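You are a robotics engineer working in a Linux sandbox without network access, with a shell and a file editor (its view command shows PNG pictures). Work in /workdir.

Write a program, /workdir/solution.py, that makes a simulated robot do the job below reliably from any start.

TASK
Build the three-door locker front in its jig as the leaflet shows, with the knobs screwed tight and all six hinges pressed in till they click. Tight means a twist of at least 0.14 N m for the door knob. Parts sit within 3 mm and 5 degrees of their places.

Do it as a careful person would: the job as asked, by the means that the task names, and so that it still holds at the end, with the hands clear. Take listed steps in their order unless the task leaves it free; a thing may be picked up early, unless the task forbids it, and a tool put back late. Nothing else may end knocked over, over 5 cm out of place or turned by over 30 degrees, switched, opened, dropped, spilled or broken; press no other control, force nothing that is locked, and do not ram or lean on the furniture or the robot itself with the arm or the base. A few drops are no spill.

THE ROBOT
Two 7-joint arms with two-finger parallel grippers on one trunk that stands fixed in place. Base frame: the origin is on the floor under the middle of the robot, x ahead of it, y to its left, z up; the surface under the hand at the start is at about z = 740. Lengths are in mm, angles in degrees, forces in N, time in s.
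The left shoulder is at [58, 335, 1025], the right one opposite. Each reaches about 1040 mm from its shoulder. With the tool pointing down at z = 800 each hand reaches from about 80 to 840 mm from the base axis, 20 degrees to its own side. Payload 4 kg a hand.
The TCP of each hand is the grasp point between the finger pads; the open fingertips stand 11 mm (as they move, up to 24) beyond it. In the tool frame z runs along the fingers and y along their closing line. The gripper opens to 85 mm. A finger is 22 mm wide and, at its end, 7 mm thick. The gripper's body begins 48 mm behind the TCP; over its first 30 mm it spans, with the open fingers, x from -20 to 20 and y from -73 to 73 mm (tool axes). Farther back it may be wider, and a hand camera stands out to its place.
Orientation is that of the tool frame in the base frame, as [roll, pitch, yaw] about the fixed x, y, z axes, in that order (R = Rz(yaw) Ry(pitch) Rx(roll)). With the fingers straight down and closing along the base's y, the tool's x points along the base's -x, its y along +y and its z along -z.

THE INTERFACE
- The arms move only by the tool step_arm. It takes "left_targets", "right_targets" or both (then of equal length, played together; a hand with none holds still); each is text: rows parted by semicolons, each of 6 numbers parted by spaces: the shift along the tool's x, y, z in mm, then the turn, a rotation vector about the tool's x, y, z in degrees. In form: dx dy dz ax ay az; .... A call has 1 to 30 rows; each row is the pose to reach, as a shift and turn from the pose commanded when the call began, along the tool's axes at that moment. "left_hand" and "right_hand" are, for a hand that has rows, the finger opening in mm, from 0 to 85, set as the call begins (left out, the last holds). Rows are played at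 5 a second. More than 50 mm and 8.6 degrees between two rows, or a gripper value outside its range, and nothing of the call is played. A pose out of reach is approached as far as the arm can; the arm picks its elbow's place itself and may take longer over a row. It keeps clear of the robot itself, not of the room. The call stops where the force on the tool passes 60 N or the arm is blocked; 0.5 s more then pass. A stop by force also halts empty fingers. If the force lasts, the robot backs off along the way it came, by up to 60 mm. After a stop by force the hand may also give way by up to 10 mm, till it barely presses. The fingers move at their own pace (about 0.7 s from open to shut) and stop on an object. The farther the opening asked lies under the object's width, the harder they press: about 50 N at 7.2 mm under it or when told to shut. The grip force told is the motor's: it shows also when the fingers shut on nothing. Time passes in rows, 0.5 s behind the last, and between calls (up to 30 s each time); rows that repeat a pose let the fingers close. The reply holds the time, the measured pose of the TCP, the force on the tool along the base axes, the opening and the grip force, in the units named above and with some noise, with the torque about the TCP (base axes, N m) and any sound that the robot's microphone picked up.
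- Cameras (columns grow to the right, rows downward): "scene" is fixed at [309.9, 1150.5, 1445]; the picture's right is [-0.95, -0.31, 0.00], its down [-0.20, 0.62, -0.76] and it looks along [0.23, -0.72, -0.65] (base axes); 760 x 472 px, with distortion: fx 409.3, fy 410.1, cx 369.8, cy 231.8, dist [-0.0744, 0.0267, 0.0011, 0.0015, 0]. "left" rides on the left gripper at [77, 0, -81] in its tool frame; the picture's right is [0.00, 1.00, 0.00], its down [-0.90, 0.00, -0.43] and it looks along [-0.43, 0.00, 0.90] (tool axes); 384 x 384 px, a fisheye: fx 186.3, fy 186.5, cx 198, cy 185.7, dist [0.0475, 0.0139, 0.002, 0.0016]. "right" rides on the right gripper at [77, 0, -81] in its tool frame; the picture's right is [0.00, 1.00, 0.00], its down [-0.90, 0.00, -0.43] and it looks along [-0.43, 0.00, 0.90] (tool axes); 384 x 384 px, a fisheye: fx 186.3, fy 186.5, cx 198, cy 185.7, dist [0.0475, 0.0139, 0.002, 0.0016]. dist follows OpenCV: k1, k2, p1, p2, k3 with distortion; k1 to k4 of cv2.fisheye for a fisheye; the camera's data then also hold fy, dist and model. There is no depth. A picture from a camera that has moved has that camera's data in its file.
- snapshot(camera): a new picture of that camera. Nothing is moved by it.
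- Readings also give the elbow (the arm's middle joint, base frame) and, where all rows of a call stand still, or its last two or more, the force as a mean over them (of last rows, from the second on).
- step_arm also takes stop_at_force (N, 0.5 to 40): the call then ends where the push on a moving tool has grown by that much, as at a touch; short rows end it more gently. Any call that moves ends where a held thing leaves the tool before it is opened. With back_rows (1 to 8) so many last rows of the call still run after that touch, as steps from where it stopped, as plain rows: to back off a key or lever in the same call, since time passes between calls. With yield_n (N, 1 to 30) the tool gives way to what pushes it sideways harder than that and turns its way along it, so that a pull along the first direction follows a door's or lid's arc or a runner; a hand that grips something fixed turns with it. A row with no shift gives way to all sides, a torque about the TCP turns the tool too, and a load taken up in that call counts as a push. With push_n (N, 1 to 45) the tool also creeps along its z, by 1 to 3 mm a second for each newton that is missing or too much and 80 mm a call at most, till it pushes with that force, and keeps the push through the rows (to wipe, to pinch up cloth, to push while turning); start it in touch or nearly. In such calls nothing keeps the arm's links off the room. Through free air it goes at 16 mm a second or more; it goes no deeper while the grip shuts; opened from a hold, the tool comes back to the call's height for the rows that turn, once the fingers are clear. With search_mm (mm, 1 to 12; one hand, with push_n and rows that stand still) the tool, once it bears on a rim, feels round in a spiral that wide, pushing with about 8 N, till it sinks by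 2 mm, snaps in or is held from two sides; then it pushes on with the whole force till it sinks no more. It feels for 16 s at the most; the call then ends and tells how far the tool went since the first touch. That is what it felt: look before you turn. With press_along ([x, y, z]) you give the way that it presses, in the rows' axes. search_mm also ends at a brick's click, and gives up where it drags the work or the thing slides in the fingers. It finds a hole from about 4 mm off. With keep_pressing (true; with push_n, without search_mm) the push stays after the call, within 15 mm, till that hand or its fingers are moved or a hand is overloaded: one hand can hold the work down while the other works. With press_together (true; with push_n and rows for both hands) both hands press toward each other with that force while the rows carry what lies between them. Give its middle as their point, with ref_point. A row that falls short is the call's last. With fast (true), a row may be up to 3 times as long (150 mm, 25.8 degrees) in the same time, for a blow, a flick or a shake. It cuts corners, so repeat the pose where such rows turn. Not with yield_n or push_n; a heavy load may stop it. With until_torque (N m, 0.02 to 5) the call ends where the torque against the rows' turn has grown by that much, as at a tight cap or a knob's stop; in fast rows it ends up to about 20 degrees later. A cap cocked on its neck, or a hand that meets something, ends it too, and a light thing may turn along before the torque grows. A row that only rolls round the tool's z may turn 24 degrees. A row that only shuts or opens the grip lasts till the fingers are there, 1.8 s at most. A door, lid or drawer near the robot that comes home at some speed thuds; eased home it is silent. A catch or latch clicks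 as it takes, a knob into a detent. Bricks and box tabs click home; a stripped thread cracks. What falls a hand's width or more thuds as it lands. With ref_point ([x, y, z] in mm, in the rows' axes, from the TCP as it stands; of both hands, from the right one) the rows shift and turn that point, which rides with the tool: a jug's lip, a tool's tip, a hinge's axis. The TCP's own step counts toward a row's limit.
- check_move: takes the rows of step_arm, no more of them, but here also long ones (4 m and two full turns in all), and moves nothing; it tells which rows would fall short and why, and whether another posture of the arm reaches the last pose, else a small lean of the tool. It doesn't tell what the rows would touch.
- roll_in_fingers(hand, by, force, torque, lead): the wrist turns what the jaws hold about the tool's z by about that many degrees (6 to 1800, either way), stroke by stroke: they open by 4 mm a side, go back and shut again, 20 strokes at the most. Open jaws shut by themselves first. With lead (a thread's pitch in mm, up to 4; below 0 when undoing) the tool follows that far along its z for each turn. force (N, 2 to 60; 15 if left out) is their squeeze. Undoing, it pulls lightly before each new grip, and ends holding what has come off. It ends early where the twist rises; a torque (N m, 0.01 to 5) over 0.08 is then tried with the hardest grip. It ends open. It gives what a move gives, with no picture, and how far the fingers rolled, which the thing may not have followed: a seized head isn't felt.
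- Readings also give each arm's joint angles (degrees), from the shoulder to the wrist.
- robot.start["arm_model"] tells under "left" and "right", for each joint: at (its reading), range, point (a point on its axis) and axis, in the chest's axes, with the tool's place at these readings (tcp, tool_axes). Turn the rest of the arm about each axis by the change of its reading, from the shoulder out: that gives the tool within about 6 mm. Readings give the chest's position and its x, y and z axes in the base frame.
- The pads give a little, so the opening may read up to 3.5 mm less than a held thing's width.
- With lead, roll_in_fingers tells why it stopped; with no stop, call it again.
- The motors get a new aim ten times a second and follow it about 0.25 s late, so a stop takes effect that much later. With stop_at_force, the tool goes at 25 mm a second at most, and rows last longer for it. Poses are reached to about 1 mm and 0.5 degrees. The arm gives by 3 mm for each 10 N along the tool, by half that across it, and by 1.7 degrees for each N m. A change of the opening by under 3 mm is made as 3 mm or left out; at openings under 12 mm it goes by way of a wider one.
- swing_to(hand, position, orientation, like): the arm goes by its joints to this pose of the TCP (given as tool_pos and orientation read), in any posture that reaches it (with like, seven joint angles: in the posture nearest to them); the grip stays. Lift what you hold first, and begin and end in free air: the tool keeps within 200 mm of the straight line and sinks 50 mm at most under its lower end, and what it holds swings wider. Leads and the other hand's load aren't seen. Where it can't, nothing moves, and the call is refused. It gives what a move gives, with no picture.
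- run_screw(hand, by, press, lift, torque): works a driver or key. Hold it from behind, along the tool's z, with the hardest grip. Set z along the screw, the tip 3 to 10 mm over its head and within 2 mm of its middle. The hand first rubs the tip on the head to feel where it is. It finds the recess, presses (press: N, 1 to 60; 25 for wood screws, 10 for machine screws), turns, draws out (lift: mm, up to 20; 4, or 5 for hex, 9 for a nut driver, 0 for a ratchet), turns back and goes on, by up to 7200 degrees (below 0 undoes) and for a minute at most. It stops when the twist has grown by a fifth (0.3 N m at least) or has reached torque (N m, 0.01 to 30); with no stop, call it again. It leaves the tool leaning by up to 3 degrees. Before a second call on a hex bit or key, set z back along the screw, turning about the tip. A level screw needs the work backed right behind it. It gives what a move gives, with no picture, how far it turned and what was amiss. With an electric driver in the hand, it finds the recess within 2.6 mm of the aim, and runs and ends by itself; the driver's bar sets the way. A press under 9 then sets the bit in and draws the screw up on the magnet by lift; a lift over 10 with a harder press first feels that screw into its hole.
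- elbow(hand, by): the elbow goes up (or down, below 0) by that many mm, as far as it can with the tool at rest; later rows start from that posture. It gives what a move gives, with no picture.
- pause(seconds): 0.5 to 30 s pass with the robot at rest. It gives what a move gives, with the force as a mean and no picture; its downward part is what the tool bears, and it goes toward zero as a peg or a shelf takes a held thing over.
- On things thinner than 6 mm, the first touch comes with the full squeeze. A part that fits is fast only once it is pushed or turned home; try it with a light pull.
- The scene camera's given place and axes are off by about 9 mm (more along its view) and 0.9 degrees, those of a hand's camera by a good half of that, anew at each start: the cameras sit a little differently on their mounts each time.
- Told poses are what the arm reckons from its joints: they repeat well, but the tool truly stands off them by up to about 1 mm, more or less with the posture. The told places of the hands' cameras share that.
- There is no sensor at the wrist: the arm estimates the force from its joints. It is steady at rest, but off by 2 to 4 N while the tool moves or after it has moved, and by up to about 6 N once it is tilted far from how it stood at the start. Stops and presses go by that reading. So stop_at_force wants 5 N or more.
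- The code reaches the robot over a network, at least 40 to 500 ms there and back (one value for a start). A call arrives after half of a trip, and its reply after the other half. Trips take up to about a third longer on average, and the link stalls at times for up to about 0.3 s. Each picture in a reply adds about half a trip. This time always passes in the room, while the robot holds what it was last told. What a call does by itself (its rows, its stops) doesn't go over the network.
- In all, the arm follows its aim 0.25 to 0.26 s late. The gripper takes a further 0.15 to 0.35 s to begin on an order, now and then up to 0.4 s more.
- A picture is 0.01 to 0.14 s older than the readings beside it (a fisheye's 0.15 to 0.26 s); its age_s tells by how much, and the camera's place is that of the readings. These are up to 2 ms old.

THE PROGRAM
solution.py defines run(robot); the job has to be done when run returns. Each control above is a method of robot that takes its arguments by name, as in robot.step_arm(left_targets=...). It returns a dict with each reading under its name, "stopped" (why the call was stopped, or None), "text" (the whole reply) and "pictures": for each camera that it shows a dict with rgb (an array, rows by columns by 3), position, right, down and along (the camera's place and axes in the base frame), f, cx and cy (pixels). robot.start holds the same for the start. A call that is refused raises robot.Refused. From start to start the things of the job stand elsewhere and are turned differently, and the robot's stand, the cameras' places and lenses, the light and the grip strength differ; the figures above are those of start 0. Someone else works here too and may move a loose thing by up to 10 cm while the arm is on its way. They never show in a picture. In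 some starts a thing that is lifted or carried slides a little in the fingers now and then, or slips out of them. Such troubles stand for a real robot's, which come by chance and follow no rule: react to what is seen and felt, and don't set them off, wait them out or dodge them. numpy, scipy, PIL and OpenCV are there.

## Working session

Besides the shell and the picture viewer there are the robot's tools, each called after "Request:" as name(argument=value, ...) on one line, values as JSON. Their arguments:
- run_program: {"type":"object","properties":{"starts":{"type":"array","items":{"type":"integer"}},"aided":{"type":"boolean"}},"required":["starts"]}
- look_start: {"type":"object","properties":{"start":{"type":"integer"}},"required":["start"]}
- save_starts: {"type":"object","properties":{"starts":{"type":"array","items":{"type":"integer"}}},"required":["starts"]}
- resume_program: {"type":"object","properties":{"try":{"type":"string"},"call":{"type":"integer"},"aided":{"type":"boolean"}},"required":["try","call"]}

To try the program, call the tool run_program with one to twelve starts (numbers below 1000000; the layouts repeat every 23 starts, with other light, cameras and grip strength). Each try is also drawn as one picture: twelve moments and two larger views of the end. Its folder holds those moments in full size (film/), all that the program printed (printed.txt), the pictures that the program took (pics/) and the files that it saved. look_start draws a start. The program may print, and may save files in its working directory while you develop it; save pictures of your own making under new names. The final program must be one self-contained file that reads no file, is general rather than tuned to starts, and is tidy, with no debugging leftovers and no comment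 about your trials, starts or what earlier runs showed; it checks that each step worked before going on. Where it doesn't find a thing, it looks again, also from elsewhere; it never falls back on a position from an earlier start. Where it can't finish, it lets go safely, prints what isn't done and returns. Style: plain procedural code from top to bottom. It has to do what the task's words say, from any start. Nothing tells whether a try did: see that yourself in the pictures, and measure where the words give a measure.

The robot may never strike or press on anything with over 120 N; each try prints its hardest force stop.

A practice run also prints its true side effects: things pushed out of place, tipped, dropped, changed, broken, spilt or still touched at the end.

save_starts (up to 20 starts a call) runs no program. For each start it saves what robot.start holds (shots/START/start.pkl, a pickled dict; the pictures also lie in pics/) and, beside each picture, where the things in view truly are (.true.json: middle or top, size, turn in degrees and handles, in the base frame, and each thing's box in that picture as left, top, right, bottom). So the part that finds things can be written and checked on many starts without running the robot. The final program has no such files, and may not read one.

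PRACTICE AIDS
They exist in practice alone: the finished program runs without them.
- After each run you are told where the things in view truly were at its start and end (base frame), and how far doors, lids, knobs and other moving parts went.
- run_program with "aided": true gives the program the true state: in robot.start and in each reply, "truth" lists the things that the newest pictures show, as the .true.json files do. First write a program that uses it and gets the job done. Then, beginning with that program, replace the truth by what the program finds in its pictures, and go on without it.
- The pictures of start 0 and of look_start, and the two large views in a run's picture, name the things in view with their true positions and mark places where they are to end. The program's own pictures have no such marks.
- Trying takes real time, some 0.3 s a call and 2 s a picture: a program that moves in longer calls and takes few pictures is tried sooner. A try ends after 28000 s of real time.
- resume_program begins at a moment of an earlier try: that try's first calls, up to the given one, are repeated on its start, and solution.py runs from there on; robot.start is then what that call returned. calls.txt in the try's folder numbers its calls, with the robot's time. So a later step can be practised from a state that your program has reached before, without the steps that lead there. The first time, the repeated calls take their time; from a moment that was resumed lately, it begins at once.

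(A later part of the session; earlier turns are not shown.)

```bash
cd /workdir && md5sum solution.py runs/036_start*/solution.py runs/037_start*/solution.py | awk '{print $1}' | sort | uniq -c
grep -nE "open\(|pickle|truth|imwrite|\.save\(" solution.py
for d in runs/036_start* runs/037_start*; do echo "$d setbacks=$(grep -c Setback $d/printed.txt) left_tool=$(grep -c 'left the tool' $d/printed.txt) $(tail -1 $d/printed.txt)"; done
python3 - <<'E'
from PIL import Image, ImageDraw
import glob
sheet=Image.new('RGB',(3*640,4*400))
for i,s in enumerate(range(713,724)):
    f=sorted(glob.glob(f'runs/037_start{s}/film/*.png'))[-1]
    t=Image.open(f).convert('RGB'); ImageDraw.Draw(t).text((5,5),str(s),fill='red')
    sheet.paste(t,((i%3)*640,(i//3)*400))
sheet.save('/tmp/ends037.png')
sheet=Image.new('RGB',(6*320,4*320))
ds=sorted(glob.glob('runs/036_start*'))+sorted(glob.glob('runs/037_start*'))
for i,d in enumerate(ds):
    f=sorted(glob.glob(d+'/pics/*.png'),key=lambda p:int(p.split('/')[-1].split('_')[0]))[-1]
    t=Image.open(f).convert('RGB').resize((320,320),Image.LANCZOS); ImageDraw.Draw(t).text((5,5),d[-3:],fill='red')
    sheet.paste(t,((i%6)*320,(i//6)*320))
sheet.save('/tmp/lastpics.png')
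E
```

```text
     23 fe7a5aeee9a562ec9f340eacf31b53b6
runs/036_start701 setbacks=3 left_tool=1 The locker front is built.
runs/036_start702 setbacks=1 left_tool=0 The locker front is built.
runs/036_start703 setbacks=0 left_tool=0 The locker front is built.
runs/036_start704 setbacks=1 left_tool=0 The locker front is built.
runs/036_start705 setbacks=1 left_tool=0 The locker front is built.
runs/036_start706 setbacks=0 left_tool=0 The locker front is built.
runs/036_start707 setbacks=10 left_tool=4 The locker front is built.
runs/036_start708 setbacks=0 left_tool=0 The locker front is built.
runs/036_start709 setbacks=1 left_tool=0 The locker front is built.
runs/036_start710 setbacks=1 left_tool=0 The locker front is built.
runs/036_start711 setbacks=2 left_tool=1 The locker front is built.
runs/037_start713 setbacks=0 left_tool=0 The locker front is built.
runs/037_start714 setbacks=5 left_tool=3 The locker front is built.
runs/037_start715 setbacks=1 left_tool=0 The locker front is built.
runs/037_start716 setbacks=1 left_tool=1 The locker front is built.
runs/037_start717 setbacks=2 left_tool=2 The locker front is built.
runs/037_start718 setbacks=1 left_tool=1 The locker front is built.
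runs/037_start719 setbacks=0 left_tool=0 The locker front is built.
runs/037_start720 setbacks=3 left_tool=0 The locker front is built.
runs/037_start721 setbacks=0 left_tool=0 The locker front is built.
runs/037_start722 setbacks=0 left_tool=0 The locker front is built.
runs/037_start723 setbacks=2 left_tool=0 The locker front is built.
```

View /tmp/ends037.png

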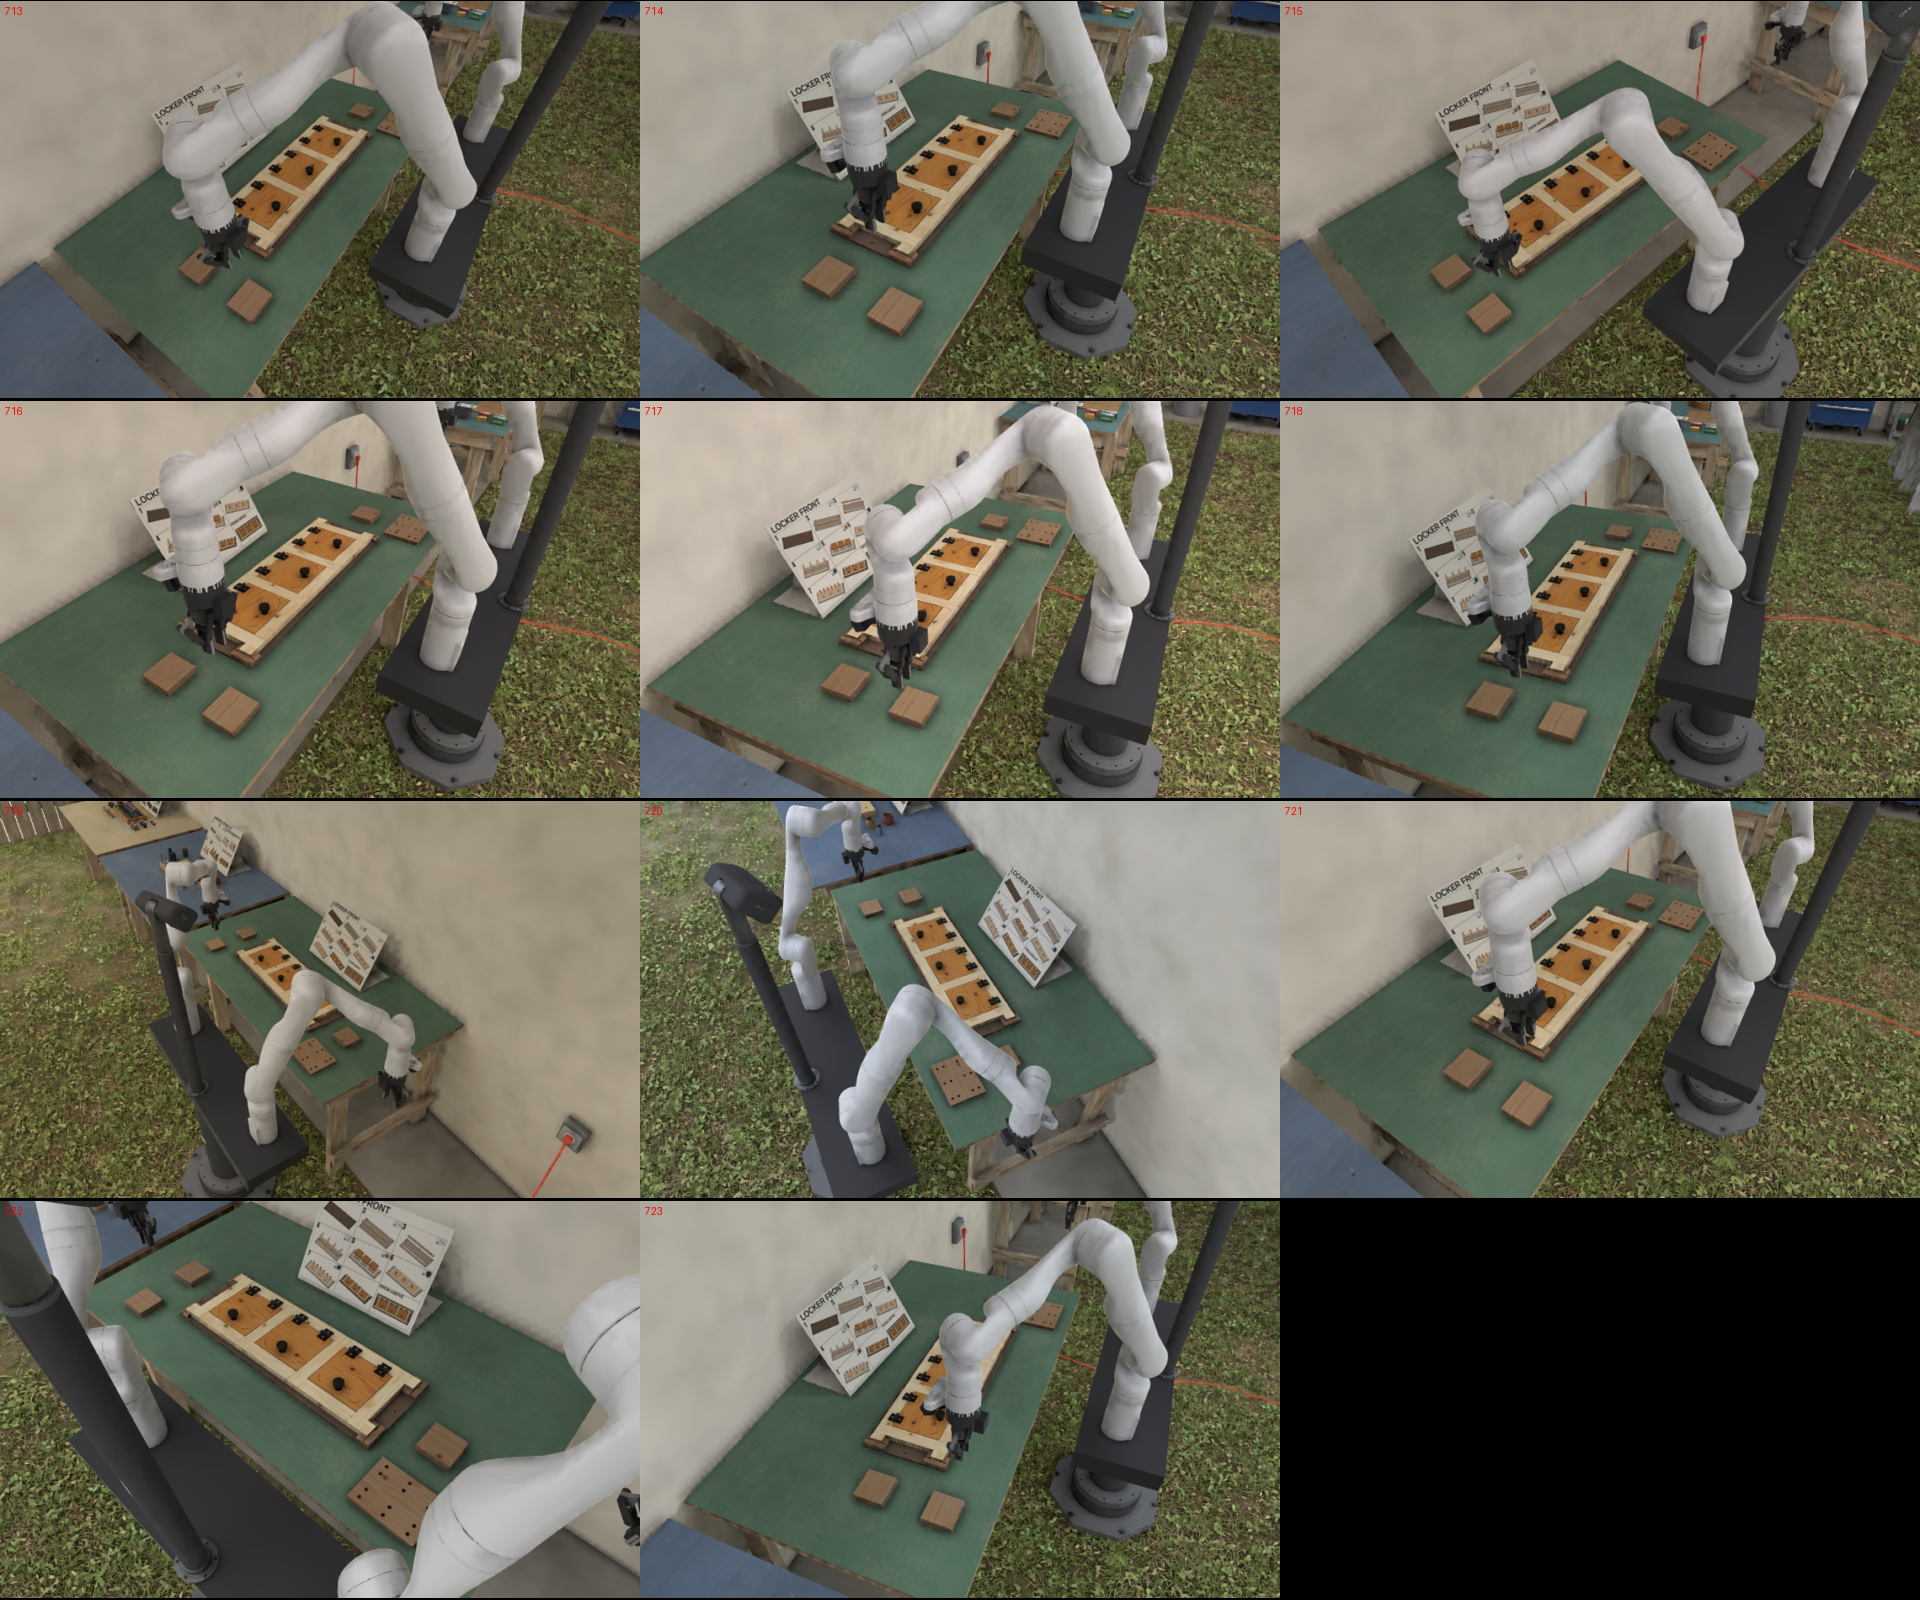

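View /tmp/lastpics.png

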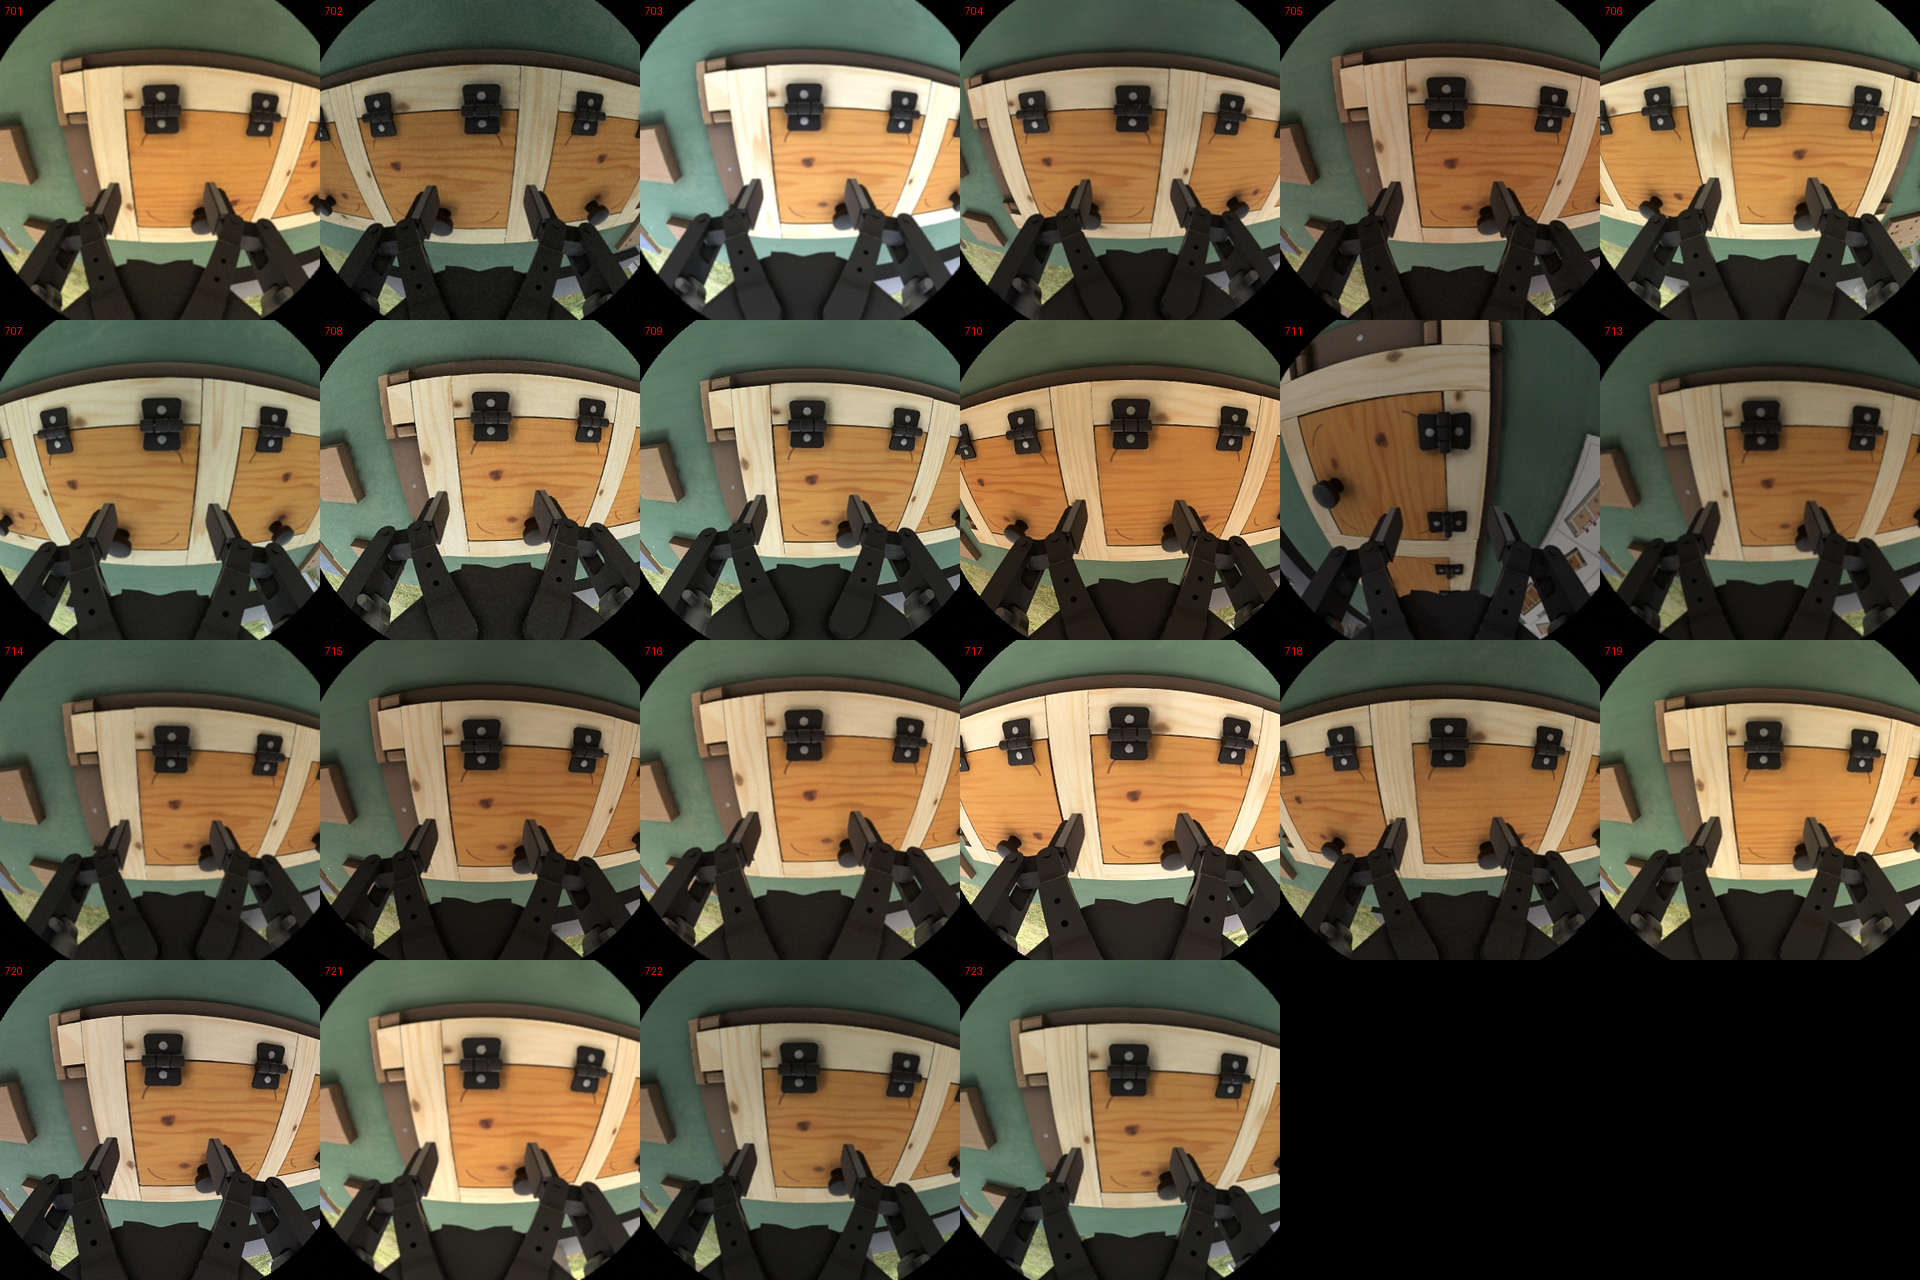

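Request:
run_program(starts=[712])

```text
start 712: the program ran to its end; ended at 1622 s after 512 calls; force stops 0; side effects: none; picture: runs/038_start712/film.png
truly, at the start (base frame, mm): plain rail middle [251.0, 144.0, 749.0], turned -91.0 degrees; drilled rail middle [337.0, 128.0, 749.0], turned -88.0 degrees; stile middle [686.0, 635.0, 749.0], turned -153.0 degrees; stile middle [677.0, 352.0, 749.0], turned 11.0 degrees; stile middle [662.0, 98.0, 749.0], turned -13.0 degrees; stile middle [736.0, -235.0, 749.0], turned 152.0 degrees; locker door middle [330.0, 638.0, 777.0], turned -88.0 degrees; locker door middle [520.0, 638.0, 777.0], turned -93.0 degrees; locker door middle [490.0, -318.0, 777.0], turned -88.0 degrees; door knob middle [631.0, -257.0, 753.0], turned -96.0 degrees; door knob middle [626.0, -312.0, 753.0], turned -98.0 degrees; door knob middle [651.0, -398.0, 753.0], turned -74.0 degrees; knock-in hinge middle [275.0, -256.0, 755.0], turned -90.0 degrees; knock-in hinge middle [275.0, -318.0, 755.0], turned -90.0 degrees; knock-in hinge middle [275.0, -380.0, 755.0], turned -90.0 degrees; knock-in hinge middle [349.0, -256.0, 755.0], turned -90.0 degrees
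truly, at the end (base frame, mm): plain rail middle [407.0, 160.0, 758.0], turned -90.0 degrees; drilled rail middle [593.0, 160.0, 758.0], turned -90.0 degrees; stile middle [500.0, 454.0, 758.0], turned -90.0 degrees; stile middle [500.0, 258.0, 758.0], turned 90.0 degrees; stile middle [499.0, 62.0, 758.0], turned -90.0 degrees; stile middle [500.0, -134.0, 758.0], turned 90.0 degrees; locker door middle [500.0, 356.0, 763.0], turned -90.0 degrees; locker door middle [500.0, 160.0, 763.0], turned -90.0 degrees; locker door middle [500.0, -36.0, 763.0], turned -90.0 degrees; door knob middle [454.0, 356.0, 780.0], turned -95.0 degrees; door knob middle [454.0, -36.0, 780.0], turned -98.0 degrees; door knob middle [454.0, 160.0, 780.0], turned -74.0 degrees; knock-in hinge middle [575.0, 404.0, 768.0], turned -89.0 degrees; knock-in hinge middle [575.0, 308.0, 768.0], turned -91.0 degrees; knock-in hinge middle [575.0, 112.0, 768.0], turned -90.0 degrees; knock-in hinge middle [575.0, 208.0, 768.0], turned -90.0 degrees
The locker front is built.
```

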